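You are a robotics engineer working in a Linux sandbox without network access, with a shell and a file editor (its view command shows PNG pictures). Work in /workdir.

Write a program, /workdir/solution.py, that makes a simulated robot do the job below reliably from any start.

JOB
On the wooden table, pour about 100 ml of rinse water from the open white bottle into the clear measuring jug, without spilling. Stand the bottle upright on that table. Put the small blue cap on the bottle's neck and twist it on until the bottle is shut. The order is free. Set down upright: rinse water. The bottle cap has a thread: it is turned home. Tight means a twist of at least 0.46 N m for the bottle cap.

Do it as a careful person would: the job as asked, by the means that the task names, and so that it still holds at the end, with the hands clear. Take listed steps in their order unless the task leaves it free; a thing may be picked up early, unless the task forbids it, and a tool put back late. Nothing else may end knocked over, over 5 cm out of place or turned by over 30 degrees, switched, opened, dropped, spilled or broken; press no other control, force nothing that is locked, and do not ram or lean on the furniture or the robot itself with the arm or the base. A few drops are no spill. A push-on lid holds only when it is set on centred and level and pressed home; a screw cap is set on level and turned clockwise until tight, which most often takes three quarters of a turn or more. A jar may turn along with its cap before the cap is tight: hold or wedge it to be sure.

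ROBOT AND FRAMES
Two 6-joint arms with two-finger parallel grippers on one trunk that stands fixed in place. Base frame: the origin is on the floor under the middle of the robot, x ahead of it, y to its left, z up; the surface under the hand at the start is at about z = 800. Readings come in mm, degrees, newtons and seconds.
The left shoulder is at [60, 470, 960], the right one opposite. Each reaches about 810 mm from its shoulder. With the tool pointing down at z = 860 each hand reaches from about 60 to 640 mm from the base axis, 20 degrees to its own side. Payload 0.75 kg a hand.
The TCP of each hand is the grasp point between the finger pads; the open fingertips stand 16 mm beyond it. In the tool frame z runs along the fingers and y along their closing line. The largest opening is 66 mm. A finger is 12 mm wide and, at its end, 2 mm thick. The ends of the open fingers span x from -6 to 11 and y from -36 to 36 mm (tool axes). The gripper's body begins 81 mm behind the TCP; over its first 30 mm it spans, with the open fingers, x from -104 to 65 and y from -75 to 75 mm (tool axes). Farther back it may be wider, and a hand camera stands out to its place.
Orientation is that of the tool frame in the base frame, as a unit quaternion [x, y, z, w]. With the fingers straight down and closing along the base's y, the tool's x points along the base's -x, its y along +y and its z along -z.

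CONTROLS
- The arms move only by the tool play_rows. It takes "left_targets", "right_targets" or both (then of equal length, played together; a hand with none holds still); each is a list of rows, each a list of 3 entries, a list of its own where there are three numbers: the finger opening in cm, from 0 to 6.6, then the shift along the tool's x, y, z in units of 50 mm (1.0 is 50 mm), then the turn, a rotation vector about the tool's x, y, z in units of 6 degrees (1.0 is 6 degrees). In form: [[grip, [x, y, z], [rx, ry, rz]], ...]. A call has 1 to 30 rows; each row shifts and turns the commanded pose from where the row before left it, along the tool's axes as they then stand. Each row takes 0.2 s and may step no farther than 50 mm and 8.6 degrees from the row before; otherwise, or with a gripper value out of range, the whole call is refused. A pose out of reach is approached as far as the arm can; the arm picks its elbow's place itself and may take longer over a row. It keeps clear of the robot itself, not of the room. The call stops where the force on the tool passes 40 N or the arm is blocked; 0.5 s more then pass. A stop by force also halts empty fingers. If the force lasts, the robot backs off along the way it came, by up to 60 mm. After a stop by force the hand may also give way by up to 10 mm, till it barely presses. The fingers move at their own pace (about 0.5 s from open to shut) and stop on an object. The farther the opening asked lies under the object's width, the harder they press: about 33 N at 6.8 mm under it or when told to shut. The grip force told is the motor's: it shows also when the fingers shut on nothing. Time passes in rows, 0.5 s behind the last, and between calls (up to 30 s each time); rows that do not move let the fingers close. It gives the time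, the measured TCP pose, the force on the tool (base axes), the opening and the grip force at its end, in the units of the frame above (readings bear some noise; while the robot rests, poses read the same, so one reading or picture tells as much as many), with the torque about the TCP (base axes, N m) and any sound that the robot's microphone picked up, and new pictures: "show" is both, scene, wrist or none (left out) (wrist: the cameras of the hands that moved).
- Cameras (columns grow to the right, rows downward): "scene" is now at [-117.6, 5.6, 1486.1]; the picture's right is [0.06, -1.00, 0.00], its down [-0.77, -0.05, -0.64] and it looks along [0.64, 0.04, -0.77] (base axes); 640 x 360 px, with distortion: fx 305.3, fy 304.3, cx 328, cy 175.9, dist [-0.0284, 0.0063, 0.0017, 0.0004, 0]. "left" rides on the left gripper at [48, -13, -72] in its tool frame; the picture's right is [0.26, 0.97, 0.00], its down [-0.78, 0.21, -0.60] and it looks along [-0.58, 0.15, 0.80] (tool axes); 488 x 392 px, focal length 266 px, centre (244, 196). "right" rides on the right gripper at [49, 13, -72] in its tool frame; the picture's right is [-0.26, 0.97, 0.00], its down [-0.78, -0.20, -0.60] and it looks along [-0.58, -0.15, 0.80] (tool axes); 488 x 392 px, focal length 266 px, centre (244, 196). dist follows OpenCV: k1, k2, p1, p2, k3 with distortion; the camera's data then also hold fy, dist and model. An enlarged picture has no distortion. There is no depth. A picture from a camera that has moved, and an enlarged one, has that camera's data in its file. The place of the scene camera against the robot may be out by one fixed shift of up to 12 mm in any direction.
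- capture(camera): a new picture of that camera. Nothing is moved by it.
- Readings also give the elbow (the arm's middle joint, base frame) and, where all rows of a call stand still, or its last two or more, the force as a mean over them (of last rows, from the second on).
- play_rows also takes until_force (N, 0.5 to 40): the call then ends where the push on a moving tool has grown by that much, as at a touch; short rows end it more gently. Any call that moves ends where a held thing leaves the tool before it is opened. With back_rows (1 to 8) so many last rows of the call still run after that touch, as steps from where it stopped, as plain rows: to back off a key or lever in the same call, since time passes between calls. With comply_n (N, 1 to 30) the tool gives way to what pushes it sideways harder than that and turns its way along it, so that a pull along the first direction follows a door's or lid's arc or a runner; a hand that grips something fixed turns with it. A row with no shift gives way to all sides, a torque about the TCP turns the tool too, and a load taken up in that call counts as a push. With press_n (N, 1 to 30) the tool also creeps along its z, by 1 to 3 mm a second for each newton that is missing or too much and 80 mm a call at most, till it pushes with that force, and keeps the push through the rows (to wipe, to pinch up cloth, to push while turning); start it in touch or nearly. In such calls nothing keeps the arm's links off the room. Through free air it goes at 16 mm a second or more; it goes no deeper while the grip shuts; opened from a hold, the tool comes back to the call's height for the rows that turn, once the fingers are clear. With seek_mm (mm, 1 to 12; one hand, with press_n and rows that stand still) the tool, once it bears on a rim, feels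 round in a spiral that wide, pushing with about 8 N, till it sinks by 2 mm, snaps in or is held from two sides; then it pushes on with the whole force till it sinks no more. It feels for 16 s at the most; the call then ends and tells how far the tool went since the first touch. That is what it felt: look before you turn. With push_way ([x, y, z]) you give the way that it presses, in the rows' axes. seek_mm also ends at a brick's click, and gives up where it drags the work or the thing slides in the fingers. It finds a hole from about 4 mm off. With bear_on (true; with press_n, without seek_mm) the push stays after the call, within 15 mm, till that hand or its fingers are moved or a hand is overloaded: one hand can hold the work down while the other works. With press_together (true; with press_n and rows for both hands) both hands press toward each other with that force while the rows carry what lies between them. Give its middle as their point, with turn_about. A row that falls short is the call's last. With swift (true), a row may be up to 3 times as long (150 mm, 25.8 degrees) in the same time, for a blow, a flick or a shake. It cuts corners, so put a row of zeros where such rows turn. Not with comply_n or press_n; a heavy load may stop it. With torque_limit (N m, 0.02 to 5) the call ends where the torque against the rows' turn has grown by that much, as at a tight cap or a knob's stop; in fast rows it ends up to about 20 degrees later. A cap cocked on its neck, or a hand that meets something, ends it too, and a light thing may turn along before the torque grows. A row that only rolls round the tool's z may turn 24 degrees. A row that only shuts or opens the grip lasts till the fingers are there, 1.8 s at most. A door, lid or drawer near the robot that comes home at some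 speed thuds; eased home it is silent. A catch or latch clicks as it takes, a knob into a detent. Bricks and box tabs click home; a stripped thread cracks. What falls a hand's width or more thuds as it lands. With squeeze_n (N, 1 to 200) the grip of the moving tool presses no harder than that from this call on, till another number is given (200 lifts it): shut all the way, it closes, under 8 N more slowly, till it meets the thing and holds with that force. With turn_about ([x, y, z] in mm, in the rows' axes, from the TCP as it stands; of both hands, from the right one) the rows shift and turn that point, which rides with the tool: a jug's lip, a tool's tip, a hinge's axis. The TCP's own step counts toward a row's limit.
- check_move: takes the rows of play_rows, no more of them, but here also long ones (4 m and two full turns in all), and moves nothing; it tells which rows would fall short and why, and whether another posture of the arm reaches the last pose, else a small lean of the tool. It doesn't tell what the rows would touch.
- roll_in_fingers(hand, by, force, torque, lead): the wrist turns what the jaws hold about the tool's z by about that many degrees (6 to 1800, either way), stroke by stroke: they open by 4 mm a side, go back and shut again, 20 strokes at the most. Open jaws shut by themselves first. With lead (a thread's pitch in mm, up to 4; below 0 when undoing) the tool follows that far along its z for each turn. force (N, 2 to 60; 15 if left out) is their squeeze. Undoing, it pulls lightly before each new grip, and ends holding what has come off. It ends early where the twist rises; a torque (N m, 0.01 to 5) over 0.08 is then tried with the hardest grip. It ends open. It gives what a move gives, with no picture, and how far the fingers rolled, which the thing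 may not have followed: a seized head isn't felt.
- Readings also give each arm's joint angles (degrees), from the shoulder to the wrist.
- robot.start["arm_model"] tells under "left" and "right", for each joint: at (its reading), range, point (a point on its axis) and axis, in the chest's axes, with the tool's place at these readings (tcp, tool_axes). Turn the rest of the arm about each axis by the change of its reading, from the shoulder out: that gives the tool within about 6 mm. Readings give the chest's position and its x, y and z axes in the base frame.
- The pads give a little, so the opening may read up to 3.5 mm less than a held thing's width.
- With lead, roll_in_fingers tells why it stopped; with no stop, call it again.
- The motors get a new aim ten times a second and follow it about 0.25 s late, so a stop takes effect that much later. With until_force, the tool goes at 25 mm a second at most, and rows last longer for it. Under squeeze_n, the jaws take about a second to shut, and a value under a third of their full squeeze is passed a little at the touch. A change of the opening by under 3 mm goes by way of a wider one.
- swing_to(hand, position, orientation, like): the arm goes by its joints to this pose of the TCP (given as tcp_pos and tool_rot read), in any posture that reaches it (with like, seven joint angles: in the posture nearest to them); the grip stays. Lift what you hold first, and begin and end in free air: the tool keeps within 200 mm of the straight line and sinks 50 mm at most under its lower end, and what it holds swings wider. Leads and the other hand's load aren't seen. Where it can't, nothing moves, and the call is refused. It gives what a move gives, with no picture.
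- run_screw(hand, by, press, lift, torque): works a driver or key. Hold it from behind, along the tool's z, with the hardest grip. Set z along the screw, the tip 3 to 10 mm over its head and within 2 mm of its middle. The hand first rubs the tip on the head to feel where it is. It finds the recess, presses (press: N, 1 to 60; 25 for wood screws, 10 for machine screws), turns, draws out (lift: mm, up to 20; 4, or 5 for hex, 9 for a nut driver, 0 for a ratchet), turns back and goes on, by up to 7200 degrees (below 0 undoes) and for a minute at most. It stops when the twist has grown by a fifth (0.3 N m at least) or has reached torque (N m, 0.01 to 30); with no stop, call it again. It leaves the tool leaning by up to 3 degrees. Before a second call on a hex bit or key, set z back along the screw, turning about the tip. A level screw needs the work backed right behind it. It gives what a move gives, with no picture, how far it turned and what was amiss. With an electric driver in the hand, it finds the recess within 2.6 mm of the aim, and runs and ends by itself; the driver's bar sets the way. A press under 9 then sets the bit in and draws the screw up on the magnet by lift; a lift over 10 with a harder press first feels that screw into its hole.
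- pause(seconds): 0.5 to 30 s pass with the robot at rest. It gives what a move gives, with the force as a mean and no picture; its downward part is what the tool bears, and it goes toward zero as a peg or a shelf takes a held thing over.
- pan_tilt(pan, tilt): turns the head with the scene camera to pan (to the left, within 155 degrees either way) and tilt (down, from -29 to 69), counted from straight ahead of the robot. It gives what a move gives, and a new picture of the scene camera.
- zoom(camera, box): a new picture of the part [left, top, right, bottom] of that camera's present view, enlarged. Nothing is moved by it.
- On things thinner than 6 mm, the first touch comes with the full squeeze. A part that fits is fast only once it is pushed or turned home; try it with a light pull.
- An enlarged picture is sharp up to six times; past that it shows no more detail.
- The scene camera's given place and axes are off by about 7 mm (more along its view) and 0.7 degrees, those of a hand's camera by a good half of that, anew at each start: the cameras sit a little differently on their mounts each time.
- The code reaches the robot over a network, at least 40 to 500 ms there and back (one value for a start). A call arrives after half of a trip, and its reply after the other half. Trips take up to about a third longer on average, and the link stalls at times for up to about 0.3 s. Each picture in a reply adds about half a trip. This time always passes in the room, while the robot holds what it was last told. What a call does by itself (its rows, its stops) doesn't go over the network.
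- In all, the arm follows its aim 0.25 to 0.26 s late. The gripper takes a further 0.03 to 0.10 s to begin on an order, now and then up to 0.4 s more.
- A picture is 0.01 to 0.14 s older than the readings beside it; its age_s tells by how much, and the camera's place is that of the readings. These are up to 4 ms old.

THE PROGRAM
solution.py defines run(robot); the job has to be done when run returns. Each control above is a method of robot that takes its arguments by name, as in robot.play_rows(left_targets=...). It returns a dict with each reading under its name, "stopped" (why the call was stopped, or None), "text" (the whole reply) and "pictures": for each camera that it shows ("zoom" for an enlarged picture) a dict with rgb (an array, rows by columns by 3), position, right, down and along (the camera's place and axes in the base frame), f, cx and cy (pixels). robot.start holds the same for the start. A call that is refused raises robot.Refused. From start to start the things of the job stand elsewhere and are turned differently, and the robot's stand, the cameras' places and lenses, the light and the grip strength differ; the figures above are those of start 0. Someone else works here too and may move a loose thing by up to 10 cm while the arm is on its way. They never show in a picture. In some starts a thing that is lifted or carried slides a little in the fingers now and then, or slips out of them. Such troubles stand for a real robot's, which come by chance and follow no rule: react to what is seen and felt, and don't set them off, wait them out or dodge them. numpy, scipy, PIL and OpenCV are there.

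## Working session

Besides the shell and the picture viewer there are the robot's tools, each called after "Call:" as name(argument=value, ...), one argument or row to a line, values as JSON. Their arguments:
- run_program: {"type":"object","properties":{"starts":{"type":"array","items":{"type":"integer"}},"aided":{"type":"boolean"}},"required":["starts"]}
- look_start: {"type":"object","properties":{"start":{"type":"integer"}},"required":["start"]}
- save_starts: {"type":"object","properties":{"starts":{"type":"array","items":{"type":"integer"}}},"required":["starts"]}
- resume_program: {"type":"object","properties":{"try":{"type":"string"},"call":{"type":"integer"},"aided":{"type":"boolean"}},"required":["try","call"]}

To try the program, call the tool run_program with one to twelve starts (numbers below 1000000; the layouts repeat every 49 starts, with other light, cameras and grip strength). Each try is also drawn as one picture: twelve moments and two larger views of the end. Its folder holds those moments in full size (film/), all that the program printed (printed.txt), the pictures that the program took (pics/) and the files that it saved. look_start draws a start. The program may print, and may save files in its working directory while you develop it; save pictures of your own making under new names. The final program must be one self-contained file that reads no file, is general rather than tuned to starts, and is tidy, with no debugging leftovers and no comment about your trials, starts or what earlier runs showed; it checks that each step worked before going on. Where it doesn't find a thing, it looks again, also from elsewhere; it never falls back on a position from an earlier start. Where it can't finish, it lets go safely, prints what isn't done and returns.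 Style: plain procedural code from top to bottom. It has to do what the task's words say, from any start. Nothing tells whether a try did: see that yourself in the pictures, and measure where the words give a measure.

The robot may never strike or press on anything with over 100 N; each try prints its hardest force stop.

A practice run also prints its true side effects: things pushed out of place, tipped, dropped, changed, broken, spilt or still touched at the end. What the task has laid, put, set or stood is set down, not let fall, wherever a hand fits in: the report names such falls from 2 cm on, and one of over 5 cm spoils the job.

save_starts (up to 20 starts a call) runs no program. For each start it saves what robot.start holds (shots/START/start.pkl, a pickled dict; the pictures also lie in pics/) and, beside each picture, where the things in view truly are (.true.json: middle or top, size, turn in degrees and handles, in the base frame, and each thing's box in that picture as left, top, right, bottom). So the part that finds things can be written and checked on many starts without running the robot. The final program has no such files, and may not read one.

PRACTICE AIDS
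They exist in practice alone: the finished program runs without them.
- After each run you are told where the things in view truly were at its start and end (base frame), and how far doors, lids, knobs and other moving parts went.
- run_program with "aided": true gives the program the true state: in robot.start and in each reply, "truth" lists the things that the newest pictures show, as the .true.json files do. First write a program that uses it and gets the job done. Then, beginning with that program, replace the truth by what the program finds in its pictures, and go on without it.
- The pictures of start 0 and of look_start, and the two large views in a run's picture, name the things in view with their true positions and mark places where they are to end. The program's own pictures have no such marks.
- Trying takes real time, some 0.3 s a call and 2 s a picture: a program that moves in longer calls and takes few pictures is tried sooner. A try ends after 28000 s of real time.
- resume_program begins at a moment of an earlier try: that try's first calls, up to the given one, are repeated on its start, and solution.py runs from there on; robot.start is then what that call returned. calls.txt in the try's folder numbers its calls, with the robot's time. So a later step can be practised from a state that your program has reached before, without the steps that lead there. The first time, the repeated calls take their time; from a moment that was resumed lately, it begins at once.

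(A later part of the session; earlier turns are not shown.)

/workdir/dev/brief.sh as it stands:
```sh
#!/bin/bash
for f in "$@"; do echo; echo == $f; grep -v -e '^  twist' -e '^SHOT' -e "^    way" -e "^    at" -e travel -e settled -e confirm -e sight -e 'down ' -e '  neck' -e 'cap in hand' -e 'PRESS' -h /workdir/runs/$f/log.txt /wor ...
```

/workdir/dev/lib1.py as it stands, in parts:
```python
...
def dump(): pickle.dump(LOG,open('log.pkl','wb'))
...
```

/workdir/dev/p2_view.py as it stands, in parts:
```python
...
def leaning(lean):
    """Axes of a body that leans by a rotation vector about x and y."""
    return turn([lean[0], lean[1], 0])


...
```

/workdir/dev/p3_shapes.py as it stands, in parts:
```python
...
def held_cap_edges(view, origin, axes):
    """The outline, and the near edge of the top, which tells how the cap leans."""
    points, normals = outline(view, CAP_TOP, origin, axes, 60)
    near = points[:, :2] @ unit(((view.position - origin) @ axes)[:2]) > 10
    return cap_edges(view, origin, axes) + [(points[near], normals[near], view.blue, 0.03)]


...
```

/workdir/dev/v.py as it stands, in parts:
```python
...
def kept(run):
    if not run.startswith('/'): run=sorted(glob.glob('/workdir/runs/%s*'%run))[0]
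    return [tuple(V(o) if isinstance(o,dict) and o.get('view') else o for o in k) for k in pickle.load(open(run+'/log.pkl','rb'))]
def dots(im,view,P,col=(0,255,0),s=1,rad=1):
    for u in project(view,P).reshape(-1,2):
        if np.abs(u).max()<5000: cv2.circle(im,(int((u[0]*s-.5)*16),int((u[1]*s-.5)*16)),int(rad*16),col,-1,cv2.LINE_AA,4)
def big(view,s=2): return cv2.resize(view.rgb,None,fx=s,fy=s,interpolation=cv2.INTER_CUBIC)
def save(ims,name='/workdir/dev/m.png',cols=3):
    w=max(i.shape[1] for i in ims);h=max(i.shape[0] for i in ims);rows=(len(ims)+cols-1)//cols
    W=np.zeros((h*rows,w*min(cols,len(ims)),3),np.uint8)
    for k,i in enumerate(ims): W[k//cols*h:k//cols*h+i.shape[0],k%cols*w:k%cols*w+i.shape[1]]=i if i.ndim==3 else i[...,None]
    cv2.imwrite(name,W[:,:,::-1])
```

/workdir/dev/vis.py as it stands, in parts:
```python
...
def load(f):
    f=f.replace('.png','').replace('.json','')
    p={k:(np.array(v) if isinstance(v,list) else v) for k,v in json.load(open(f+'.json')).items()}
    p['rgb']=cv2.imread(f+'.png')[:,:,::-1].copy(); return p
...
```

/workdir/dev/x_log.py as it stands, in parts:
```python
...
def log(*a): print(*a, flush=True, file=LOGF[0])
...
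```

```bash
cd /workdir; dev/brief.sh 060_start83; echo; grep -n "" runs/060_start83/log.txt | sed -n '/pour plan/,$p' | cut -c1-260 | tail -150
```

```text
== 060_start83

calibrated 0.2 [ 0.11 0.98 0.5 -6.61 -6.08 7.21] [-0.57 0.07 -0.22 2.72 -0.31 -0.13] [-1.06 -0.08 0.01 2. 1.34 -3.1 ]
CHECKPOINT calibrated call 56 clock 139.0 cpu 26 wall 175
pour plan (ease=0.70, hand='left', grip=(ease=1.0, place=([641.93, 308.92, 800. ]), yaw=14.52), end=(place=([654.75, 292.50, 800. ]), yaw=11.99, sense=-1, watcher='right', , ease=0.71)) 139.0
gripped left 30.4 32.4 162.5 [-0.3|30.4] c0 [-0.1|30.4] c0 [-0.0|30.4] c1 [-0.1|30.4] [-0.1|30.4] SW SW [6.6|29.1]
 draw back 0.51 0.97 SW [6.6|29.1]
pour plan (ease=0.68, hand='left', grip=(ease=0.95, place=([658.93, 289.94, 800. ]), yaw=3.26), end=(place=([654.84, 292.50, 800. ]), yaw=11.99, sense=-1, watcher='right', , ease=0.70)) 214.3
gripped left 30.9 33.2 232.6 [-1.5|30.9] c0 [-1.0|30.9] c0 [-1.0|30.9] c1 [-0.9|30.9] [-1.0|30.9] SW SW [0.4|30.8]
 tilted 81.5 81.41 [ -7.8 39.4 238.2] 30.8 30.8 258.8 L=36.0 L=36.0 [0.4|30.8]
 tilted 85.21 85.25 [-12.7 37.6 236.9] 30.8 30.4 272.7 L=95.9 L=94.9
 draw back 0.5 0.95 SW
stand (ease=0.67, hand='left', grip=(ease=1.0, place=([654.84, 292.50, 800. ]), yaw=11.99), end=(ease=0.67, place=([432.57, 160. , 800. ]), yaw=10.23)) c0 [0.4|30.4] c1 [0.5|30.4] c2 [0.6|30.4] c3 [0.4|30.4]
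CHECKPOINT poured call 170 clock 316.9 cpu 37 wall 703
cap plan (ease=0.40, hold=(ease=0.50, place=([437.64, 153.25, 800. ]), yaw=78.78), grip=(ease=0.99, hand='left', yaw=135.60, lean=0)) 324.5
holding right 54.6 9.5 -1.3
holding right 54.6 9.5 -1.3 351.5
cap gripped 36.3 371.5
seated? [-0.3 -0.1 -9.4] [-3. -2.1] 397.9
STOPPED left stopped in row 9 (left hand): the force on the tool passed its limit at 40 N (the readings 401.6 [6.4, -6.8, 5.6] [ 40.3 28. 59. -2.6 94.7 160.5]
STOPPED left stopped in row 2 (left hand): the force on the tool passed its limit at 40 N (the readings 404.3 [1.1, -1.3, -0.1] [ 41.6 36.6 43.8 -5.3 108.2 160.9]
STOPPED left stopped in row 3 (left hand): the force on the tool passed its limit at 40 N (the readings 406.8 [8.6, -7.8, 4.7] [ 41.6 37.3 41.7 -5.3 109.9 160.8]
STOPPED left stopped in row 4 (left hand): the force on the tool passed its limit at 40 N (the readings 408.1 [-20.4, 16.1, -10.5] [ 39.8 33.1 48. -4.3 107.4 159.5]
STOPPED left stopped in row 11 (left hand): the force on the tool passed its limit at 40 N (the reading 410.7 [-9.7, 5.3, -6.0] [ 27.7 11.9 89.3 -4.7 76.6 156.5]
STOPPED left stopped in row 15 (left hand): the force on the tool passed its limit at 48 N (the reading 414.2 [-7.5, 2.9, -1.0] [ 17.6 12.5 108.6 -1.7 53.9 150.4]
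STOPPED left stopped in row 3 (left hand): the force on the tool passed its limit at 46 N (the readings 415.3 [-2.5, 0.9, 0.8] [ 17.2 11.9 109.7 -1.4 51.4 150.9]
STOPPED left stopped in row 3 (left hand): the force on the tool passed its limit at 57 N (the readings 416.5 [-3.2, 1.2, 1.0] [ 15.8 11.4 110.4 -1.3 50.5 149.6]
STOPPED left stopped in row 3 (left hand): the force on the tool passed its limit at 46 N (the readings 417.7 [-0.8, 1.7, 1.1] [ 15.7 11.3 110.6 -1.2 49.7 150.4]
Not done: the bottle is not shut, because the bottle was not found standing on the table.
cpu 52 wall 1024 calls 276
64:  draw back 0.51 0.9743866061075316
65:  swung [ 0.2 -0.5 -5.9] [17.8, -11.1, -13.5]
66:  travel right [  0. -12.  80.   0. 100.   0.] [10]
67:  in hand left 0.9 [ 0.  -0.2 -0.   0.1 -0. ] slide 6.6 opening 29.1 194.4
68:  settled left 1 [ 0.7 -0.5  1.3 -0.1  0.   0.1] [ 0.07 -1.41  0.08 -0.76  0.67  0.09]
69:  down 6 -1.8
70:  down 11 -1.8
71:  travel left [  0. -12.  80.   0. 100.   0.] [10]
72:  confirm bottle scene 0.96 [658.9 289.9 800. ]
73:  confirm jug scene 0.93 [688.1 136.  800. ]
74:    way left -78 1 0.2 clear 1 right weakest 0.45
75:    way left -68 1 0.68 clear 1 right weakest 0.5
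76:    way left -58 1 0.79 clear 1 right weakest 0.48
77:    way left -48 1 0.33 clear 0.42 right weakest 0.39
78:    way left -38 -1 0.27 clear 1 right weakest -0.71
79:    way left -28 -1 0.16 clear 1 right weakest -0.2
80:    way left -18 1 0.27 clear 0.08 scene weakest -0.71
81:    way left -8 -1 0.18 clear 1 right weakest 0.39
82:    way left 2 -1 0.79 clear 1 right weakest 0.48
83:    way left 12 -1 0.69 clear 1 right weakest 0.5
84:    way left 22 -1 0.22 clear 1 right weakest 0.45
85:pour plan namespace(ease=0.6807637207010561, hand='left', grip=namespace(ease=0.9508530132136138, place=array([658.93833329, 289.94859697, 800.        ]), yaw=3.26829729430181), end=namespace(place=array([654.84059911, 292.50499114, 800.        ]), yaw=11.9
86:  travel left [  28.   14.   98. -121.   38.  -52.] [10]
87:  confirm jug scene 0.93 [688. 136. 800.]
88:  confirm cap scene 1.0 [422.  377.1 800. ]
89:  sight bottle left 1.0 [656.3 288.9 988.2] [-2.7 -1.1 -0.3]
90:  settled left 0 [ 0.2  0.8  1.  -0.3 -0.2  0.3] [-0.08 -0.8   0.17 -0.46  0.31  0.17]
91:  sight bottle left 1.0 [656.7 289.  988.2] [0.4 0.1 0. ]
92:  settled left 1 [ 0.  -0.1  1.  -0.  -0.   0. ] [ 0.02 -0.82  0.28 -0.11  0.4  -0.03]
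93:  sight bottle left 0.95 [656.7 288.8 988.2] [-0.  -0.2  0. ]
94:  settled left 0 [-0.  -0.3  1.1 -0.  -0.   0. ] [ 0.02 -0.82  0.28 -0.11  0.4  -0.03]
95:  settled left 0 [-0.  -0.3  1.1 -0.  -0.   0. ] [ 0.02 -0.82  0.28 -0.11  0.4  -0.03]
96:gripped left 30.9 33.2 232.6
97:  in hand left 0.97 [ 0.  -0.1  1.5  0.  -0. ] slide -1.5 opening 30.9 232.6
98:  confirm jug scene 0.94 [688. 136. 800.]
99:  carried 0 True [ -1.1  -0.1 -17. ]
100:  in hand left 0.97 [ 0.1 -0.1 -0.6 -0.  -0.1] slide -1.0 opening 30.9 235.1
101:  carried 0 True [-0.8  1.  -1.6]
102:  in hand left 0.97 [ 0.1 -0.1  0.   0.  -0.1] slide -1.0 opening 30.9 237.2
103:  carried 1 True [-1.7  1.5  7.8]
104:  in hand left 0.97 [ 0.1 -0.1 -0.  -0.  -0.1] slide -0.9 opening 30.9 238.8
105:  travel right [ 28.  27.  66.  41.  47. 127.] [10]
106:  in hand left 0.97 [ 0.  -0.   0.1  0.  -0. ] slide -1.0 opening 30.9 244.7
107:  confirm jug scene 0.92 [688.  135.9 800. ]
108:  swung [-0.2  0.5 -1.2] [-11.5, 7.8, -6.6]
109:  swung [-0.9  1.9  2.4] [-20.0, 17.9, -3.3]
110:  settled left 0 [ 0.9 -1.9 -2.4  0.6  0.3 -0.2] [ 0.02 -1.13 -0.66 -0.92  0.39 -1.81]
111:  in hand left 0.93 [ 0.3  1.  -1.4 -0.  -0.3] slide 0.4 opening 30.8 252.0
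112:  confirm jug scene 0.92 [688. 136. 800.]
113:    at 81.41 30.8 255.4
114:    at 81.33 30.8 256.5
115:    at 81.41 30.8 257.6
116:  tilted 81.5 81.41 [ -7.8  39.4 238.2] 30.8 30.8 258.8
117:  level right [689.3 136.8 800. ] 36.0 0.94 262.9
118:  level right [689.7 136.8 800. ] 36.0 0.95 265.3
119:SHOT [namespace(tilt=81.40616844214716, cut_short=False, ml=36.002689730985445)]
120:  in hand left 0.93 [ 0.2  1.  -0.  -0.  -0.2] slide 0.4 opening 30.8 265.3
121:  confirm jug scene 0.95 [693.1 136.9 800. ]
122:    at 84.37 30.8 269.1
123:    at 84.87 30.8 270.3
124:    at 85.15 30.8 271.5
125:  tilted 85.21 85.25 [-12.7  37.6 236.9] 30.8 30.4 272.7
126:  level right [689.4 137.4 800. ] 95.9 0.94 277.0
127:  level right [689. 137. 800.] 94.9 0.92 279.4
128:SHOT [namespace(tilt=81.40616844214716, cut_short=False, ml=36.002689730985445), namespace(tilt=85.2475807370177, cut_short=False, ml=95.37719468554535)]
129:  draw back 0.5 0.9521123979697659
130:  swung [ 0.5 -1.8 -5.2] [15.1, -9.3, -11.0]
131:  travel right [  0. -12.  80.   0. 100.   0.] [10]
132:stand namespace(ease=0.6753750795049633, hand='left', grip=namespace(ease=1.0, place=array([654.84059911, 292.50499114, 800.        ]), yaw=11.997631484245495), end=namespace(ease=0.6773614523555522, place=array([432.57735395, 160.        , 800.        ]),
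133:  carried 0 True [-0.1  0.1 -2.2]
134:  in hand left 0.93 [ 0.1  0.7  0.  -0.1 -0.1] slide 0.4 opening 30.4 296.2
135:  carried 1 True [-0.5  0.2  3.7]
136:  in hand left 0.93 [ 0.2  0.7 -0.1 -0.1 -0.1] slide 0.5 opening 30.4 298.9
137:  carried 2 True [0.6 1.5 3.1]
138:  in hand left 0.93 [ 0.2  0.6 -0.1 -0.1 -0.2] slide 0.6 opening 30.4 301.6
139:  carried 3 True [-1.   1.7  2.9]
140:  in hand left 0.93 [ 0.1  0.7  0.1 -0.1 -0.1] slide 0.4 opening 30.4 304.4
141:  settled left 0 [ 0.2 -0.3 -2.7  0.1 -0.   0. ] [ 0.07 -1.01  0.12 -0.32  0.03  0.49]
142:  down 6 -0.9
143:  down 11 -0.8
144:CHECKPOINT poured call 170 clock 316.9 cpu 37 wall 703
145:  travel left [  0. -12.  80.   0. 100.   0.] [10]
146:  confirm bottle scene 0.98 [437.6 153.3 800. ]
147:  confirm jug scene 0.76 [688.8 136.3 800. ]
148:  confirm cap scene 0.99 [422.  377.1 800. ]
149:cap plan namespace(ease=0.403430250436359, hold=namespace(ease=0.5088513177920422, place=array([437.64670162, 153.25007887, 800.        ]), yaw=78.7870179343377), grip=namespace(ease=0.9936648815545908, hand='left', yaw=135.60661482942294, lean=0)) 324.5
150:  travel right [ 50.  33.  67. 107.  31.  70.] [10]
151:  confirm jug scene 0.32 [686.8 141.4 800. ]
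152:  confirm jug left 0.86 [688.3 136.6 800. ]
153:  confirm cap scene 0.98 [422.  377.1 800. ]
154:  sight bottle right 0.96 [438.1 153.2 988.3] [ 0.4 -0.1  0.3]
155:  settled right 0 [-0.7  0.5  0.4 -0.   0.3  0.1] [ 0.17 -1.16 -0.31  0.67  0.34  0.2 ]
156:  sight bottle right 0.98 [438.4 152.8 989.8] [ 0.4 -0.4  1.5]
157:  settled right 1 [ 0.2 -0.1  1.2  0.  -0.2  0. ] [ 0.08 -1.18 -0.13  0.5   0.36  0.37]
158:  sight bottle right 1.0 [438.3 153.  990. ] [-0.1  0.2  0.2]
159:  settled right 4 [ 0.3  0.1 -2.1 -0.   0.1 -0.1] [ 0.18 -1.71 -0.2   0.98  0.29 -0.05]
160:  settled right 2 [-0.   0.1 -0.1  0.3 -0.   0.1] [ 0.22 -1.06 -0.17  0.78  0.15  0.04]
161:holding right 54.6 9.5 -1.3
162:holding right 54.6 9.5 -1.3 351.5
163:  travel left [ 14. -12. 106.  -0.  87. 150.] [10]
164:  confirm cap scene 0.97 [422.  377.1 800. ]
165:  confirm jug scene 0.18 [699.6 147.3 800. ]
166:  confirm jug scene 0.72 [701.2 138.4 800. ]
167:  confirm bottle scene 0.75 [439.2 154.9 800. ]
168:  settled left 1 [0.5 0.7 0.1 0.1 0.2 0.2] [ 0.12 -0.51 -0.01 -0.52 -0.23  0.46]
169:  sight cap left 0.97 [421.8 377.  800.3] [-0.2 -0.2  0.1]
170:  settled left 1 [ 0.3 -0.   0.3 -0.2 -0.2 -0. ] [-0.03 -0.49  0.16 -0.16  0.    0.22]
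171:  sight cap left 0.92 [421.6 376.7 800.7] [-0.2 -0.3  0.4]
172:  settled left 1 [ 0.2  0.6 -0.4  0.1 -0.4 -0.1] [-0.03 -0.55  0.49 -0.4  -0.57  0.27]
173:cap gripped 36.3 371.5
174:  cap in hand 0.81 [ 0.5  0.  18. ] lean [0.2 0.6] pivot [-0.2 -0.5] 35.9 373.6
175:  travel left [ 40.  29.  50.  -0. 101. 160.] [10]
176:  cap in hand 0.7 [ 1.2 -0.2 17.1] lean [-2.5 -2.8] pivot [1.1 3.8] 35.9 381.5
177:  settled left 1 [-0.8  0.7  1.3 -0.2 -0.1  0. ] [-0.07 -1.21  0.89 -0.02 -0.43 -0.02]
178:  cap in hand 0.83 [ 0.5  0.1 17.9] lean [7.3 4.6] pivot [-0.3 -0.4] 35.9 385.5
179:  neck 0.94 [438.9 154.1 987.8] cap-neck [ 1.2 -0.6 14. ]
180:  settled left 4 [-0.3  0.1 -0.5 -0.1 -0.1  0.2] [-0.06 -0.9   0.64 -0.06 -0.21  0.1 ]
181:  cap in hand 0.71 [ 0.2  0.1 18.3] lean [7.7 4.7] pivot [-0.1 -0.9] 35.9 391.0
182:  neck 0.93 [438.5 154.4 987.5] cap-neck [ 1.2 -1.4  5.4]
183:  settled left 0 [-0.4  0.1 -0.4 -0.1 -0.1  0.2] [-0.06 -0.9   0.64 -0.06 -0.21  0.1 ]
184:  cap in hand 0.72 [ 0.2  0.1 18.3] lean [7.6 4.7] pivot [-0.2 -0.8] 35.9 391.0
185:  neck 0.96 [438.7 154.2 988. ] cap-neck [ 1.  -1.2  4.9]
186:  cap in hand 0.5 [ 1.1 -0.1 17.2] lean [-3.  -2.1] pivot [0.5 4.1] 36.1 397.9
187:seated? [-0.3 -0.1 -9.4] [-3.  -2.1] 397.9
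188:STOPPED left stopped in row 9 (left hand): the force on the tool passed its limit at 40 N (the readings 401.6 [6.4, -6.8, 5.6] [ 40.3  28.   59.   -2.6  94.7 160.5]
189:STOPPED left stopped in row 2 (left hand): the force on the tool passed its limit at 40 N (the readings 404.3 [1.1, -1.3, -0.1] [ 41.6  36.6  43.8  -5.3 108.2 160.9]
190:  settled left 1 [ 1.5 -0.5  1.8 -0.3 -0.5 -0. ] [-0.13 -0.8  -1.49 -0.27  1.06 -0.11]
191:  cap in hand 0.52 [ 3.4 -0.6 15.1] lean [13.4 10.4] pivot [-1.9 -8.4] 35.7 404.3
192:  neck 0.0 [438.7 154.2 988. ] cap-neck [ 1.  -2.7 14.9]
193:STOPPED left stopped in row 3 (left hand): the force on the tool passed its limit at 40 N (the readings 406.8 [8.6, -7.8, 4.7] [ 41.6  37.3  41.7  -5.3 109.9 160.8]
194:  travel left [ 14. -12. 106.  -0.  87. 150.] [10]
195:STOPPED left stopped in row 4 (left hand): the force on the tool passed its limit at 40 N (the readings 408.1 [-20.4, 16.1, -10.5] [ 39.8  33.1  48.   -4.3 107.4 159.5]
196:STOPPED left stopped in row 11 (left hand): the force on the tool passed its limit at 40 N (the reading 410.7 [-9.7, 5.3, -6.0] [ 27.7  11.9  89.3  -4.7  76.6 156.5]
197:STOPPED left stopped in row 15 (left hand): the force on the tool passed its limit at 48 N (the reading 414.2 [-7.5, 2.9, -1.0] [ 17.6  12.5 108.6  -1.7  53.9 150.4]
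198:STOPPED left stopped in row 3 (left hand): the force on the tool passed its limit at 46 N (the readings 415.3 [-2.5, 0.9, 0.8] [ 17.2  11.9 109.7  -1.4  51.4 150.9]
199:STOPPED left stopped in row 3 (left hand): the force on the tool passed its limit at 57 N (the readings 416.5 [-3.2, 1.2, 1.0] [ 15.8  11.4 110.4  -1.3  50.5 149.6]
200:STOPPED left stopped in row 3 (left hand): the force on the tool passed its limit at 46 N (the readings 417.7 [-0.8, 1.7, 1.1] [ 15.7  11.3 110.6  -1.2  49.7 150.4]
201:  settled left 2 [-29.6  17.6 -62.8   3.5   8.2  -0.4] [-0.13 -0.8  -1.49 -0.27  1.06 -0.11]
202:  travel left [  0. -12.  80.   0. 100.   0.] [10]
203:  travel right [  0. -12.  80.   0. 100.   0.] [10]
204:  confirm bottle scene 0.0 [439.2 154.9 800. ]
205:  travel left [-16. -37. 137.  55.  73.  90.] [10]
206:  travel left [141. -24. 136. -55. 107. -56.] [-45, -106, -121, -5, -66]
207:  travel left [  0. -12.  80.   0. 100.   0.] [1, -66, -83, 0, -62]
208:  travel right [25. 24. 70. 54. 74. 96.] [10]
209:  travel right [ 37.   1. 104.  52.  43. 109.] [10]
210:  travel right [  84.    4.  100.  -53.   46. -107.] [-11, 9]
211:  travel right [ 16.  26.  42.  52.  98. 112.] [10]
212:  travel right [ 26. -10.  90.  42.  68. 123.] [10]
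213:  travel right [  0. -12.  80.   0. 100.   0.] [10]
```

View /workdir/runs/060_start83/film.png

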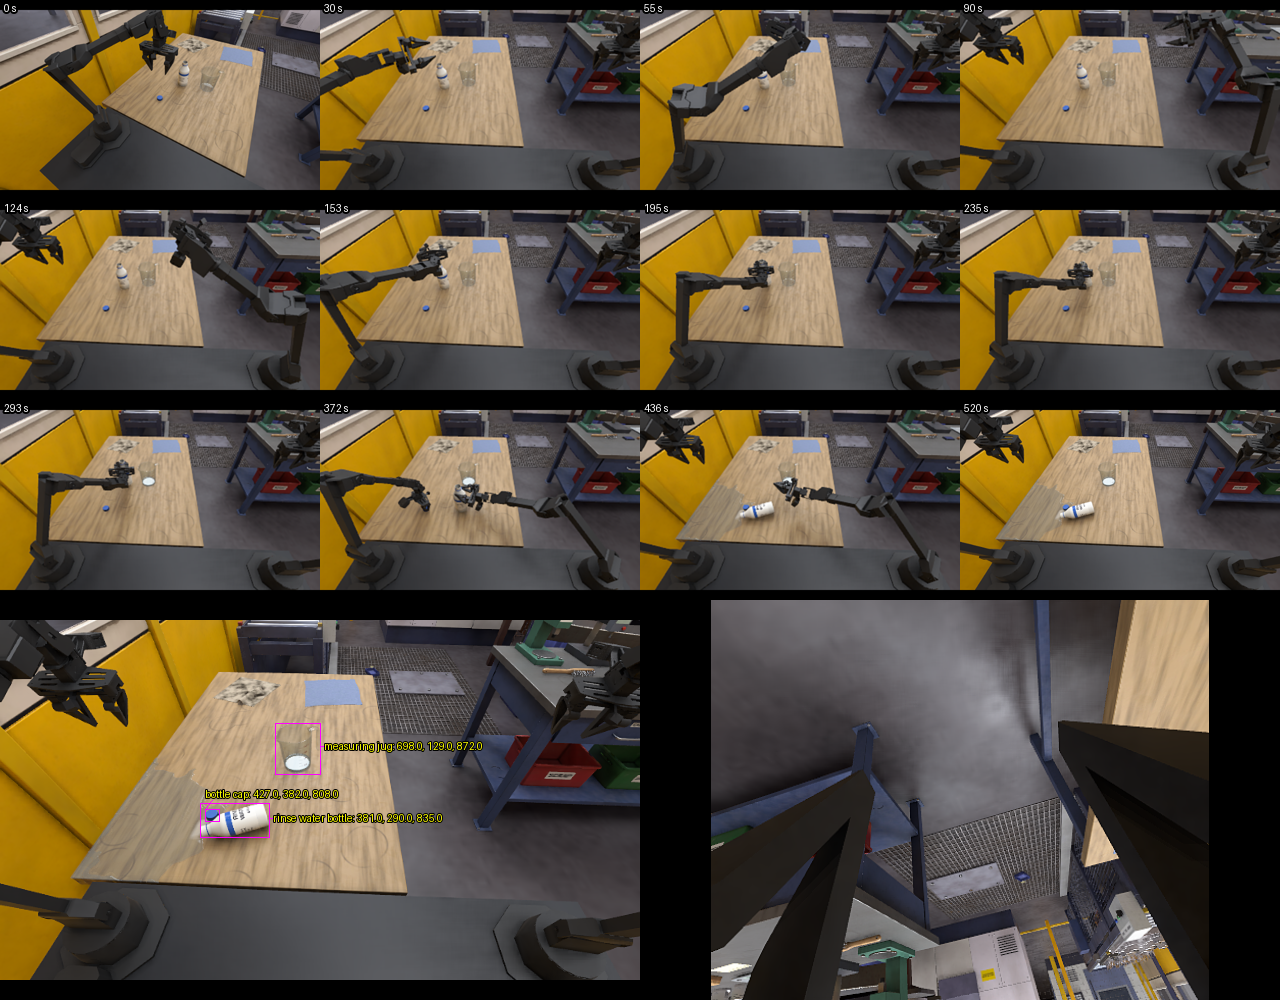

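```bash
cd /workdir; sed -n '215,262p' runs/060_start83/calls.txt | cut -c1-260; ls runs/060_start83/pics | tail -50
```

```text
215 381.6 s zoom
216 384.5 s play_rows
217 385.5 s play_rows
218 385.6 s zoom
219 387.9 s play_rows
220 388.9 s play_rows
221 390.0 s play_rows
222 391.0 s play_rows
223 391.1 s zoom
224 392.2 s zoom
225 394.3 s play_rows
226 395.4 s play_rows
227 396.8 s play_rows
228 397.9 s play_rows
229 398.1 s zoom
230 401.6 s play_rows
231 403.3 s play_rows
232 404.3 s play_rows
233 404.4 s zoom
234 406.8 s play_rows
235 408.1 s play_rows
236 410.7 s play_rows
237 414.2 s play_rows
238 415.3 s play_rows
239 416.5 s play_rows
240 417.7 s play_rows
241 423.1 s play_rows
242 424.8 s play_rows
243 426.8 s play_rows
244 429.8 s play_rows
245 435.1 s play_rows
246 436.3 s play_rows
247 438.6 s play_rows
248 439.8 s play_rows
249 441.9 s play_rows
250 448.5 s play_rows
251 449.4 s play_rows
252 449.5 s zoom
253 449.8 s zoom
254 450.0 s zoom
255 450.3 s zoom
256 450.5 s zoom
257 456.4 s play_rows
258 456.5 s capture
259 463.8 s play_rows
260 469.8 s play_rows
261 470.0 s capture
262 477.2 s play_rows
230_zoom.json
230_zoom.png
231_zoom.json
231_zoom.png
232_zoom.json
232_zoom.png
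233_zoom.json
233_zoom.png
236_zoom.json
236_zoom.png
239_zoom.json
239_zoom.png
244_zoom.json
244_zoom.png
247_zoom.json
247_zoom.png
250_zoom.json
250_zoom.png
255_zoom.json
255_zoom.png
256_zoom.json
256_zoom.png
262_zoom.json
262_zoom.png
266_zoom.json
266_zoom.png
287_zoom.json
287_zoom.png
288_zoom.json
288_zoom.png
289_zoom.json
289_zoom.png
290_zoom.json
290_zoom.png
291_zoom.json
291_zoom.png
293_left.json
293_left.png
297_left.json
297_left.png
301_right.json
301_right.png
303_right.json
303_right.png
307_right.json
307_right.png
310_right.json
310_right.png
312_right.json
312_right.png
```

```bash
cd /workdir; grep -h "seated?" runs/0[3-6]*/log.txt | sed 's/[][]//g' | awk '{printf "%s %s %s | %.1f\n", $2,$3,$4, sqrt($5*$5+$6*$6)}' | sort -t'|' -k2 -n | awk '{a[NR]=$0} END{print NR; for(i=1;i<=NR;i+=8) print a[i]; print "top"; for(i=NR-14;i<=NR;i++) print a[i]}'; grep -c "seated?" runs/0[3-6]*/log.txt | grep -v ":1$" | grep -v ":0$"; cat dev/v.py dev/vis.py dev/mont.py
```

```text
89
-0.1 -0.2 -9.9 | 0.2
0.1 -0.6 -8.3 | 0.4
-1.2 0.4 -9.9 | 0.5
-0.1 0.1 -8.9 | 0.7
-0.3 0.1 -9.2 | 0.8
0.1 -0.1 -8.2 | 0.8
-0.8 0.5 -8.2 | 0.9
0. -0.8 -7.6 | 1.0
-1. 0.4 -8.6 | 1.2
-0.6 0.4 -9.5 | 1.6
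0. -0.5 -8.7 | 3.4
2.3 -1.8 -4.2 | 10.8
top
-0.7 0.3 -9.3 | 1.7
0.1 0. -8.3 | 2.1
-1. 0.7 -9. | 2.3
-0.9 0.6 -8.6 | 3.1
0.9 0.1 -8.5 | 3.3
-0.8 0.2 -8.5 | 3.4
0. -0.5 -8.7 | 3.4
0.3 -0.1 -8.2 | 3.4
-0.7 0.4 -8.7 | 3.5
-0.3 -0.1 -9.4 | 3.7
-0.4 -0.2 -7.9 | 3.9
0.8 -0.7 -6.8 | 3.9
0. -1. -8.9 | 4.3
-0.4 -0.2 -8.3 | 5.0
2.3 -1.8 -4.2 | 10.8
runs/056_start52/log.txt:2
runs/058_start48/log.txt:2
runs/058_start52/log.txt:2
runs/058_start56/log.txt:2
runs/060_start84/log.txt:3
import pickle,json,sys,time,glob,os
import numpy as np
for _f in sorted(glob.glob('/workdir/dev/p[0-9]_*.py'))+['/workdir/dev/x_log.py']: exec(compile(open(_f).read(),_f,'exec'))
def V(p):
    if 'jpg' in p: p['rgb']=cv2.imdecode(p['jpg'],-1)
    return make_view(p,np.array(p['position']),p['axes'] if 'axes' in p else picture_axes(p))
def kept(run):
    if not run.startswith('/'): run=sorted(glob.glob('/workdir/runs/%s*'%run))[0]
    return [tuple(V(o) if isinstance(o,dict) and o.get('view') else o for o in k) for k in pickle.load(open(run+'/log.pkl','rb'))]
def dots(im,view,P,col=(0,255,0),s=1,rad=1):
    for u in project(view,P).reshape(-1,2):
        if np.abs(u).max()<5000: cv2.circle(im,(int((u[0]*s-.5)*16),int((u[1]*s-.5)*16)),int(rad*16),col,-1,cv2.LINE_AA,4)
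def big(view,s=2): return cv2.resize(view.rgb,None,fx=s,fy=s,interpolation=cv2.INTER_CUBIC)
def save(ims,name='/workdir/dev/m.png',cols=3):
    w=max(i.shape[1] for i in ims);h=max(i.shape[0] for i in ims);rows=(len(ims)+cols-1)//cols
    W=np.zeros((h*rows,w*min(cols,len(ims)),3),np.uint8)
    for k,i in enumerate(ims): W[k//cols*h:k//cols*h+i.shape[0],k%cols*w:k%cols*w+i.shape[1]]=i if i.ndim==3 else i[...,None]
    cv2.imwrite(name,W[:,:,::-1])
import json,numpy as np,cv2
exec(open('/workdir/dev/lib0.py').read())
def load(f):
    f=f.replace('.png','').replace('.json','')
    p={k:(np.array(v) if isinstance(v,list) else v) for k,v in json.load(open(f+'.json')).items()}
    p['rgb']=cv2.imread(f+'.png')[:,:,::-1].copy(); return p
def circ(c,r,n=60,R=np.eye(3)):
    a=np.linspace(0,2*np.pi,n); return np.array(c)+(np.c_[np.cos(a),np.sin(a),0*a]*r)@R.T
def draw(im,p,P,col=(0,255,0),s=1):
    u=(proj(p,P))*s; cv2.polylines(im,[np.round(u*16).astype(np.int32)],False,col,1,cv2.LINE_AA,4)
def save(ims,name='/workdir/dev/m.png',cols=3):
    w=max(i.shape[1] for i in ims);h=max(i.shape[0] for i in ims);rows=(len(ims)+cols-1)//cols
    W=np.zeros((h*rows,w*min(cols,len(ims)),3),np.uint8)
    for k,i in enumerate(ims): W[k//cols*h:k//cols*h+i.shape[0],k%cols*w:k%cols*w+i.shape[1]]=i
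    cv2.imwrite(name,W[:,:,::-1])
import sys
from PIL import Image
def mont(files,out,cols=3,scale=1.0):
    ims=[Image.open(f).convert('RGB') for f in files]
    ims=[i.resize((int(i.width*scale),int(i.height*scale))) if scale!=1 else i for i in ims]
    w=max(i.width for i in ims);h=max(i.height for i in ims)
    rows=(len(ims)+cols-1)//cols
    W=Image.new('RGB',(w*cols,h*rows))
    for k,i in enumerate(ims): W.paste(i,((k%cols)*w,(k//cols)*h))
    W.save(out)
if __name__=='__main__':
    mont(sys.argv[3:],'/workdir/dev/m.png',int(sys.argv[1]),float(sys.argv[2]))
```

```bash
cd /workdir; for r in 060_start84 056_start52 058_start48 058_start52 058_start56; do echo == $r; sed -n '/cap gripped/,/twisted/p' runs/$r/log.txt runs/$r/printed.txt 2>/dev/null | grep -v -e '^  twist' -e settled -e travel | cut -c1-200; done
cat > dev/t60.py <<'EOF'
from v import *
ks=[k for k in kept(sys.argv[1]) if k[0]=='cap']
ims=[]
for k in ks[-int(sys.argv[2]):]:
    _,hand,view,pose,share=k
    im=big(view,1).copy()
    for pts,n,*_ in held_cap_edges(view,pose[:3],leaning(pose[3:])): dots(im,view,pose[:3]+pts@leaning(pose[3:]).T,rad=1)
    cv2.putText(im,'%.2f %s'%(share,pose[3:].round(1)),(5,20),0,.6,(255,255,0),2)
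    ims.append(im)
save(ims)
EOF
cd dev; python3 t60.py 060_start83 6
```

```text
== 060_start84
cap gripped 35.8 390.2
  cap in hand 0.79 [ 0.1  0.9 19.1] lean [0.8 0.9] pivot [-0.2 -0.6] 35.8 392.3
  cap in hand 0.73 [ 0.4  1.3 18.5] lean [-0.2  0.9] pivot [-1.3 -0.1] 35.8 399.8
  cap in hand 0.71 [ 0.2  1.2 22. ] lean [8.5 3.9] pivot [-1.2 -0.9] 35.8 404.3
  neck 1.0 [330.4  79.8 985.1] cap-neck [ 4.7 -5.2 13.5]
  cap in hand 0.72 [ 0.2  1.2 21.9] lean [8.2 3.6] pivot [-1.3 -0.8] 35.8 408.8
  neck 0.98 [330.5  79.2 985.8] cap-neck [-0.2 -1.3  4.3]
  cap in hand 0.71 [ 0.2  1.2 21.9] lean [8.3 3.6] pivot [-1.3 -0.9] 35.8 408.8
  neck 1.0 [330.7  79.2 986.2] cap-neck [-0.3 -1.2  4. ]
  cap in hand 0.6 [ 0.3  1.1 21.1] lean [3.3 2.1] pivot [-1.  -3.8] 35.8 416.1
seated? [-0.4 -0.2 -7.9] [3.3 2.1] 416.1
  cap in hand 0.71 [-0.2  1.2 21.4] lean [12.2  4.5] pivot [-1. -5.] 35.8 422.1
  neck 0.98 [330.8  79.7 985.7] cap-neck [ 0.1 -2.3 15.9]
  cap in hand 0.65 [-0.1  1.  21.3] lean [12.2  4.1] pivot [-0.5 -4.9] 35.8 430.1
  neck 1.0 [330.6  80.1 985.4] cap-neck [ 0.5 -1.9  5.1]
  cap in hand 0.68 [-0.1  1.2 21.5] lean [11.8  4.6] pivot [-1.1 -4.7] 35.8 430.1
  neck 0.98 [330.5  80.1 985.1] cap-neck [ 0.5 -2.   5.3]
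  cap in hand 0.59 [ 0.2  1.2 21.2] lean [3.1 2.3] pivot [-1.5 -4. ] 35.8 437.2
seated? [ 0.8 -0.7 -6.8] [3.1 2.3] 437.2
  cap in hand 0.75 [-0.2  1.2 21.4] lean [12.7  4.7] pivot [-1.  -4.9] 35.8 443.3
  neck 0.96 [330.7  80.1 985.5] cap-neck [ 0.3 -1.  12.2]
  cap in hand 0.71 [-0.1  1.1 21.4] lean [12.5  4.6] pivot [-0.9 -4.8] 35.8 448.8
  neck 1.0 [330.7  80.2 985.5] cap-neck [ 1.1 -1.9  4.5]
  cap in hand 0.73 [-0.1  1.1 21.4] lean [12.5  4.6] pivot [-0.9 -4.8] 35.8 448.8
  neck 0.98 [330.7  80.  985.6] cap-neck [ 1.1 -1.7  4.4]
  cap in hand 0.57 [ 1.1  0.9 20.9] lean [-1.  -0.1] pivot [-0.6 -0.1] 35.8 455.9
seated? [ 0.2 -0.8 -8. ] [-1.  -0.1] 455.9
CHECKPOINT seated call 268 clock 455.9 cpu 54 wall 976
twisted 0.85525222261015 267.0
== 056_start52
cap gripped 36.0 330.6
  cap in hand 0.77 [ 1.6 -0.8 18.3] lean [-2.5 -1.7] pivot [1.  3.8] 36.0 332.8
  cap in hand 0.58 [ 2.  -0.8 18. ] lean [-4.2 -2. ] pivot [0.7 4.3] 36.0 340.1
  cap in hand 0.7 [ 0.7 -0.3 19.2] lean [8.3 3. ] pivot [-0.8 -0.6] 36.0 344.3
  neck 1.0 [340.5  84.4 984.7] cap-neck [ 3.2 -8.5 12.7]
  cap in hand 0.58 [ 1.6 -0.7 18.2] lean [4.2 1.5] pivot [-0.   4.1] 36.0 347.8
  neck 0.94 [340.7  84.  984.9] cap-neck [ 0.9 -2.   6.1]
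  cap in hand 0.69 [ 0.7 -0.3 19.1] lean [8.9 3.4] pivot [-0.8 -0.7] 36.0 350.1
  neck 0.96 [340.8  84.  985.4] cap-neck [-0.3 -0.1  4.1]
  cap in hand 0.44 [ 1.8 -0.8 18.1] lean [-3.9 -1.7] pivot [0.7 4.1] 36.0 356.1
seated? [ 0.  -1.  -8.9] [-3.9 -1.7] 356.1
  cap in hand 0.75 [ 0.5 -0.4 19.3] lean [8.6 2.5] pivot [-0.5 -1. ] 36.0 362.1
  neck 0.94 [338.4  85.8 985.3] cap-neck [ 2.5 -2.4 14.9]
  cap in hand 0.73 [ 0.7 -0.4 19.2] lean [8.7 3. ] pivot [-0.7 -0.8] 36.0 370.3
  neck 0.94 [338.5  86.1 985. ] cap-neck [ 1.2 -1.5  5.2]
  cap in hand 0.76 [ 0.6 -0.4 19.2] lean [8.8 2.9] pivot [-0.5 -0.9] 36.0 370.3
  neck 0.9 [338.4  86.1 985.1] cap-neck [ 1.2 -1.5  5.1]
  cap in hand 0.65 [ 1.5 -0.4 18.5] lean [-0.6  0.7] pivot [-0.8  0.3] 36.0 377.2
seated? [-0.4 -0.2 -8.9] [-0.6  0.7] 377.2
CHECKPOINT seated call 207 clock 377.2 cpu 40 wall 817
twisted 0.8096485100207671 262.0
== 058_start48
cap gripped 36.8 183.8
  cap in hand 0.76 [ 5.9 -0.3 19.9] lean [0.6 0.4] pivot [-0.3 15.2] 36.8 186.7
  confirm bottle scene 0.96 [591.1  25.6 800. ]
  confirm jug scene 0.99 [ 600.1 -124.2  800. ]
  confirm cap scene 0.98 [544.2 238.9 800. ]
move 0.0 namespace(ease=0.5514612101149344, hand='left', grip=namespace(ease=0.8204483707780564, place=array([591.0539547 ,  25.57200689, 800.        ]), yaw=-69.92526078997795), end=namespace(ease=0.
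  confirm jug scene 0.97 [ 600.1 -124.2  800. ]
  confirm cap scene 0.98 [544.1 238.9 800. ]
  sight bottle left 0.97 [589.6  27.8 989.3] [-1.5  2.3 -0.2]
  sight bottle left 0.96 [589.9  28.6 989.8] [0.3 0.7 0.4]
  sight bottle left 1.0 [589.5  28.  989.8] [-0.4 -0.5  0.1]
gripped left 30.2 33.4 241.0
  in hand left 1.0 [-0.1  0.6 -0.2 -0.1  0.2] slide 0.2 opening 30.2 241.0
  confirm jug scene 0.97 [ 600.1 -124.2  800. ]
  carried 0 False [ -0.5  -0.5 -17.1]
  in hand left 0.97 [ 0.1  0.5 -1.1 -0.  -0.1] slide 1.2 opening 30.3 244.4
  carried 1 True [ -2.1   1.  -10.2]
  in hand left 0.93 [ 0.2  0.4 -1.1  0.  -0.1] slide 2.3 opening 30.2 247.5
  carried 1 True [-0.7  0.5 -1.7]
  in hand left 0.97 [ 0.1  0.3 -0.  -0.1 -0.1] slide 2.3 opening 30.2 249.7
  carried 2 True [-0.8 -0.5  5.3]
  in hand left 0.97 [ 0.1  0.3 -0.1 -0.1 -0.1] slide 2.4 opening 30.0 252.8
  carried 3 True [-0.2 -0.2  4.7]
  in hand left 0.9 [ 0.   0.3  0.1 -0.  -0. ] slide 2.4 opening 30.0 256.0
  down 6 -0.2
  down 11 -0.5
  confirm bottle scene 0.96 [425.2 150.  800. ]
  confirm jug scene 0.96 [ 600.1 -124.2  800. ]
  confirm cap scene 0.82 [544.1 238.8 800. ]
cap plan namespace(ease=0.6464566382254645, hold=namespace(ease=0.5945527507716839, place=array([425.22695196, 149.96445042, 800.        ]), yaw=79.49725684897656), grip=namespace(ease=0.7177107187959
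  confirm jug scene 0.97 [ 600.1 -124.2  800. ]
  confirm cap scene 0.83 [544.2 238.8 800. ]
  sight bottle right 0.95 [425.1 147.  989. ] [-0.1 -2.9  1. ]
  sight bottle right 0.96 [424.8 146.5 989.8] [-0.3 -0.5  0.7]
  sight bottle right 1.0 [424.9 146.3 990. ] [ 0.1 -0.2  0.3]
holding right 52.5 9.8 1.5
holding right 51.9 8.3 2.1 314.0
  confirm cap scene 0.78 [544.2 238.8 800. ]
  confirm jug scene 0.68 [ 600.5 -124.1  800. ]
  confirm bottle scene 0.77 [426.6 151.6 800. ]
  sight cap left 0.93 [544.9 236.7 801.5] [ 0.8 -2.1 -0.4]
  sight cap left 0.84 [544.8 236.8 801.6] [-0.1  0.1  0.2]
cap gripped 36.3 337.0
regripped high [0.20071618 0.30661678 4.43331904] 36.2
  cap in hand 0.62 [-0.8 -0.6 23.5] lean [-1.8 -2.8] pivot [1.3 2.3] 36.2 354.4
  cap in hand 0.74 [-1.4 -0.4 24.2] lean [8.5 5.4] pivot [-0.6 -1.4] 36.2 359.1
  neck 0.87 [428.4 148.9 989. ] cap-neck [-1.8  0.5 16.2]
  cap in hand 0.76 [-1.8 -0.3 24.7] lean [8.5 5.8] pivot [-0.9 -2. ] 36.2 361.7
  neck 0.98 [428.1 149.  988.4] cap-neck [ 0.  -1.3  4.5]
  cap in hand 0.77 [-1.8 -0.2 24.7] lean [8.5 5.9] pivot [-1.  -2.1] 36.2 361.7
  neck 0.94 [428.2 149.  988.3] cap-neck [-0.1 -1.2  4.6]
  cap in hand 0.48 [ 1.6 -2.1 20.3] lean [10.3 -3.1] pivot [ 7.4 -8. ] 36.2 369.7
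seated? [ 2.3 -1.8 -4.2] [10.3 -3.1] 369.7
  cap in hand 0.76 [-1.5 -0.6 24.1] lean [7.5 4. ] pivot [-0.  -0.5] 36.2 374.9
  neck 0.91 [427.6 149.3 989. ] cap-neck [-1.9  1.5 12.8]
  cap in hand 0.64 [-0.8 -0.5 23.5] lean [3.4 1.2] pivot [0.4 4. ] 36.2 381.5
  neck 0.98 [427.4 149.7 988. ] cap-neck [ 1.8 -2.   6.6]
  cap in hand 0.74 [-2.  -0.5 24.7] lean [8.1 4.5] pivot [-0.1 -1.3] 36.2 386.7
  neck 0.92 [427.5 149.5 988.1] cap-neck [-0.4  0.4  4.5]
  cap in hand 0.54 [-2.4 -0.3 24.6] lean [1.2 1.7] pivot [-0.9 -1.7] 36.1 393.5
seated? [ 0.1  0.  -8.3] [1.2 1.7] 393.5
CHECKPOINT seated call 208 clock 393.5 cpu 45 wall 364
  cap in hand 0.46 [ 2.5 -1.7 15.8] lean [10.8 -1.1] pivot [ 5.8 -9.3] 36.2 402.8
deeper [430.58189981 147.80027327 983.49183402  10.75429104  -1.07043937]
twisted 0.9211311066330748 301.0
== 058_start52
cap gripped 35.8 263.5
regripped high [ 0.34412621 -0.26204011  5.21941617] 36.2
  cap in hand 0.66 [-0.3 -0.7 22.7] lean [-4.5 -1.9] pivot [0.6 4.4] 36.2 284.2
  cap in hand 0.7 [-0.5 -0.7 23. ] lean [3.9 0.7] pivot [0.3 4.3] 36.2 290.8
  neck 0.96 [319.1  88.4 988.7] cap-neck [-0.5 -4.4 13.2]
  cap in hand 0.59 [-0.4 -0.7 22.8] lean [3.6 0.7] pivot [0.2 4.3] 36.2 294.4
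  neck 0.96 [318.9  88.5 988.9] cap-neck [ 0.6 -2.   5.1]
  cap in hand 0.6 [-0.5 -0.7 22.9] lean [3.8 0.5] pivot [0.5 4.2] 36.2 294.4
  neck 0.94 [319.   88.3 988.7] cap-neck [ 0.5 -1.7  5.1]
  cap in hand 0.56 [-0.4 -0.5 22.8] lean [-4.9 -1.1] pivot [-0.1  4.8] 36.2 302.0
seated? [-0.4 -0.2 -8.3] [-4.9 -1.1] 302.0
  cap in hand 0.62 [-0.2 -0.7 22.6] lean [2.8 0.1] pivot [0.3 5. ] 36.2 308.2
  neck 0.91 [319.   88.5 989.1] cap-neck [ 0.8 -2.7 14.8]
  cap in hand 0.57 [-0.3 -0.6 22.7] lean [3.1 0.6] pivot [0.2 5.1] 36.2 311.8
  neck 0.96 [319.1  88.5 989. ] cap-neck [-0.1 -1.2  4.6]
  cap in hand 0.61 [-0.3 -0.6 22.7] lean [3.1 0.7] pivot [0.2 5. ] 36.2 311.8
  neck 0.94 [319.   88.6 988.5] cap-neck [-0.  -1.3  5.1]
  cap in hand 0.49 [-1.1 -0.3 23.2] lean [-3.4 -0.3] pivot [-0.3  3.2] 36.2 319.2
seated? [-0.8  0.2 -8.5] [-3.4 -0.3] 319.2
CHECKPOINT seated call 171 clock 319.2 cpu 45 wall 328
  cap in hand 0.54 [ 2.3 -1.2 16.5] lean [10.6  4.6] pivot [ -2.4 -11.7] 36.2 328.8
deeper [319.70582744  85.97313211 982.82477441  10.55301736   4.56131382]
twisted 0.8406960476951226 267.0
== 058_start56
cap gripped 36.0 229.9
regripped high [ 1.27678011 -0.71219729  4.40724088] 36.7
  cap in hand 0.71 [-0.4  0.5 25.1] lean [-0.1 -3. ] pivot [2.3 1.2] 36.7 246.8
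  cap in hand 0.71 [-0.6  0.5 25.2] lean [7.7 1. ] pivot [2.6 0.7] 36.7 250.5
  neck 0.98 [412.5 160.6 985.3] cap-neck [ 4.3 -3.9 13.3]
  cap in hand 0.71 [-0.6  0.5 25.2] lean [7.7 1.1] pivot [2.5 0.8] 36.7 258.4
  neck 0.96 [412.7 160.6 985.4] cap-neck [ 0.1 -1.   4.6]
  cap in hand 0.7 [-0.6  0.5 25.2] lean [7.7 1. ] pivot [2.5 0.8] 36.7 258.4
  neck 0.98 [412.9 160.5 985.8] cap-neck [-0.1 -0.9  4.2]
  cap in hand 0.53 [-0.6  0.5 25.3] lean [ 0.1 -3.5] pivot [2.9 1.1] 36.7 264.6
seated? [-0.7  0.4 -8.7] [ 0.1 -3.5] 264.6
  cap in hand 0.69 [-0.4  0.4 25.2] lean [7.  0.4] pivot [2.9 1.5] 36.7 269.9
  neck 0.92 [412.6 160.5 985.4] cap-neck [ 1.3 -2.4 15.5]
  cap in hand 0.67 [-0.5  0.4 25.2] lean [7.1 0.5] pivot [2.8 1.5] 36.7 273.8
  neck 0.96 [412.3 160.6 985.3] cap-neck [ 0.9 -1.5  6. ]
  cap in hand 0.7 [-0.5  0.4 25.2] lean [7.2 0.5] pivot [2.8 1.5] 36.7 279.9
  neck 0.96 [412.2 160.3 985.4] cap-neck [ 1.3 -1.6  5. ]
  cap in hand 0.5 [-0.7  0.5 25.3] lean [ 0.1 -3.3] pivot [2.7 0.8] 36.7 285.0
seated? [ 0.9  0.1 -8.5] [ 0.1 -3.3] 285.0
CHECKPOINT seated call 178 clock 285.0 cpu 43 wall 300
  cap in hand 0.49 [ 2.5 -0.1 16.8] lean [6.9 5.8] pivot [-2.3 -9.2] 36.3 292.3
deeper [414.52745313 158.13807144 979.75642563   6.86808405   5.78957832]
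twisted 0.8594234398672678 272.0
```

View /workdir/dev/m.png

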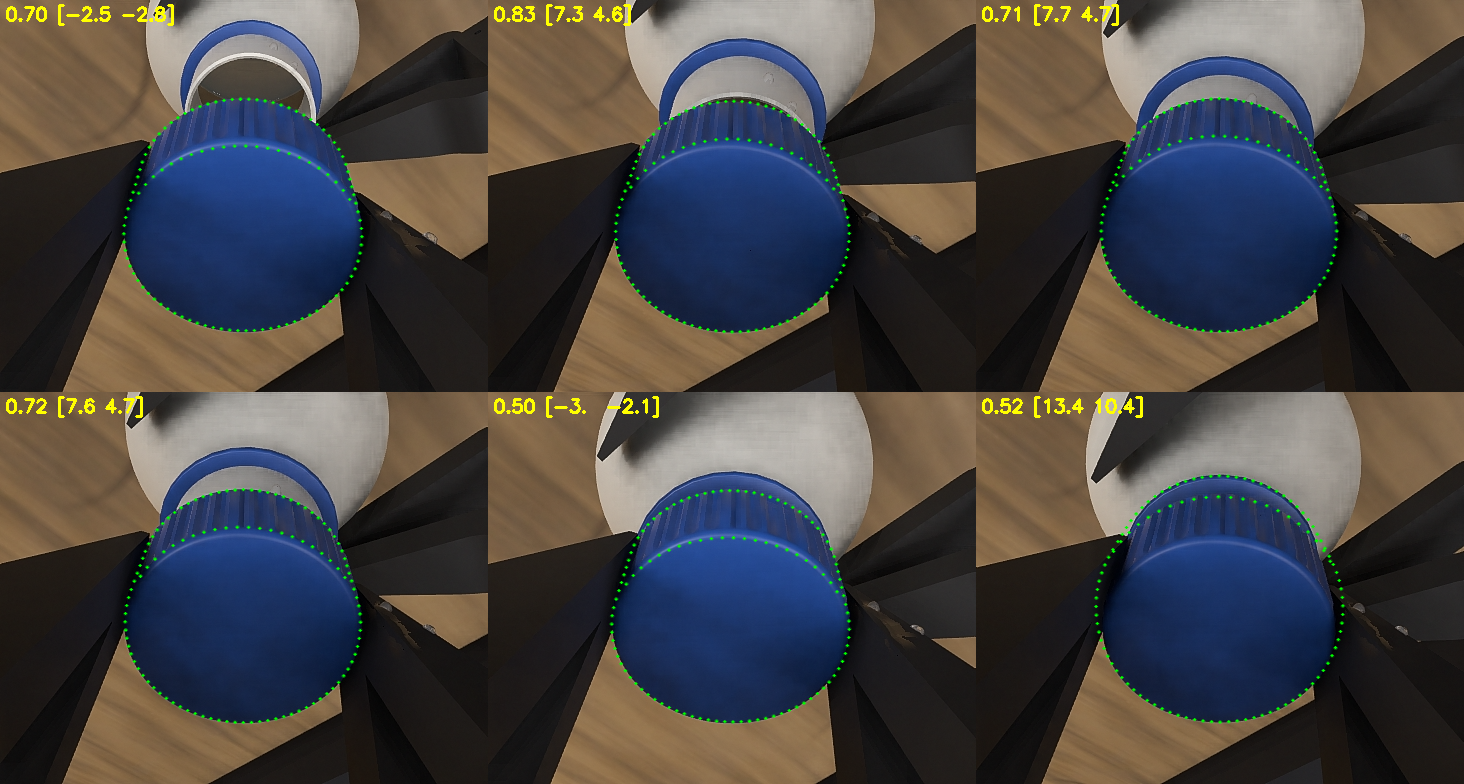

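```bash
cd /workdir/dev
cat > t61.py <<'EOF'
from v import *
out=[]
for d in sorted(glob.glob('/workdir/runs/0[4-6]*_start*')):
    if not os.path.exists(d+'/log.pkl'): continue
    try: raw=pickle.load(open(d+'/log.pkl','rb'))
    except Exception: continue
    ks=[k for k in raw if k[0]=='cap' and len(k)==5]
    if len(ks)>=4: out.append((os.path.basename(d),ks))
pickle.dump(out,open('caps.pkl','wb'))
print(len(out),sum(len(k) for _,k in out))
EOF
python3 t61.py; nproc; free -g | head -2
```

```text
89 598
2
               total        used        free      shared  buff/cache   available
Mem:               3           0           1           0           2           3
```

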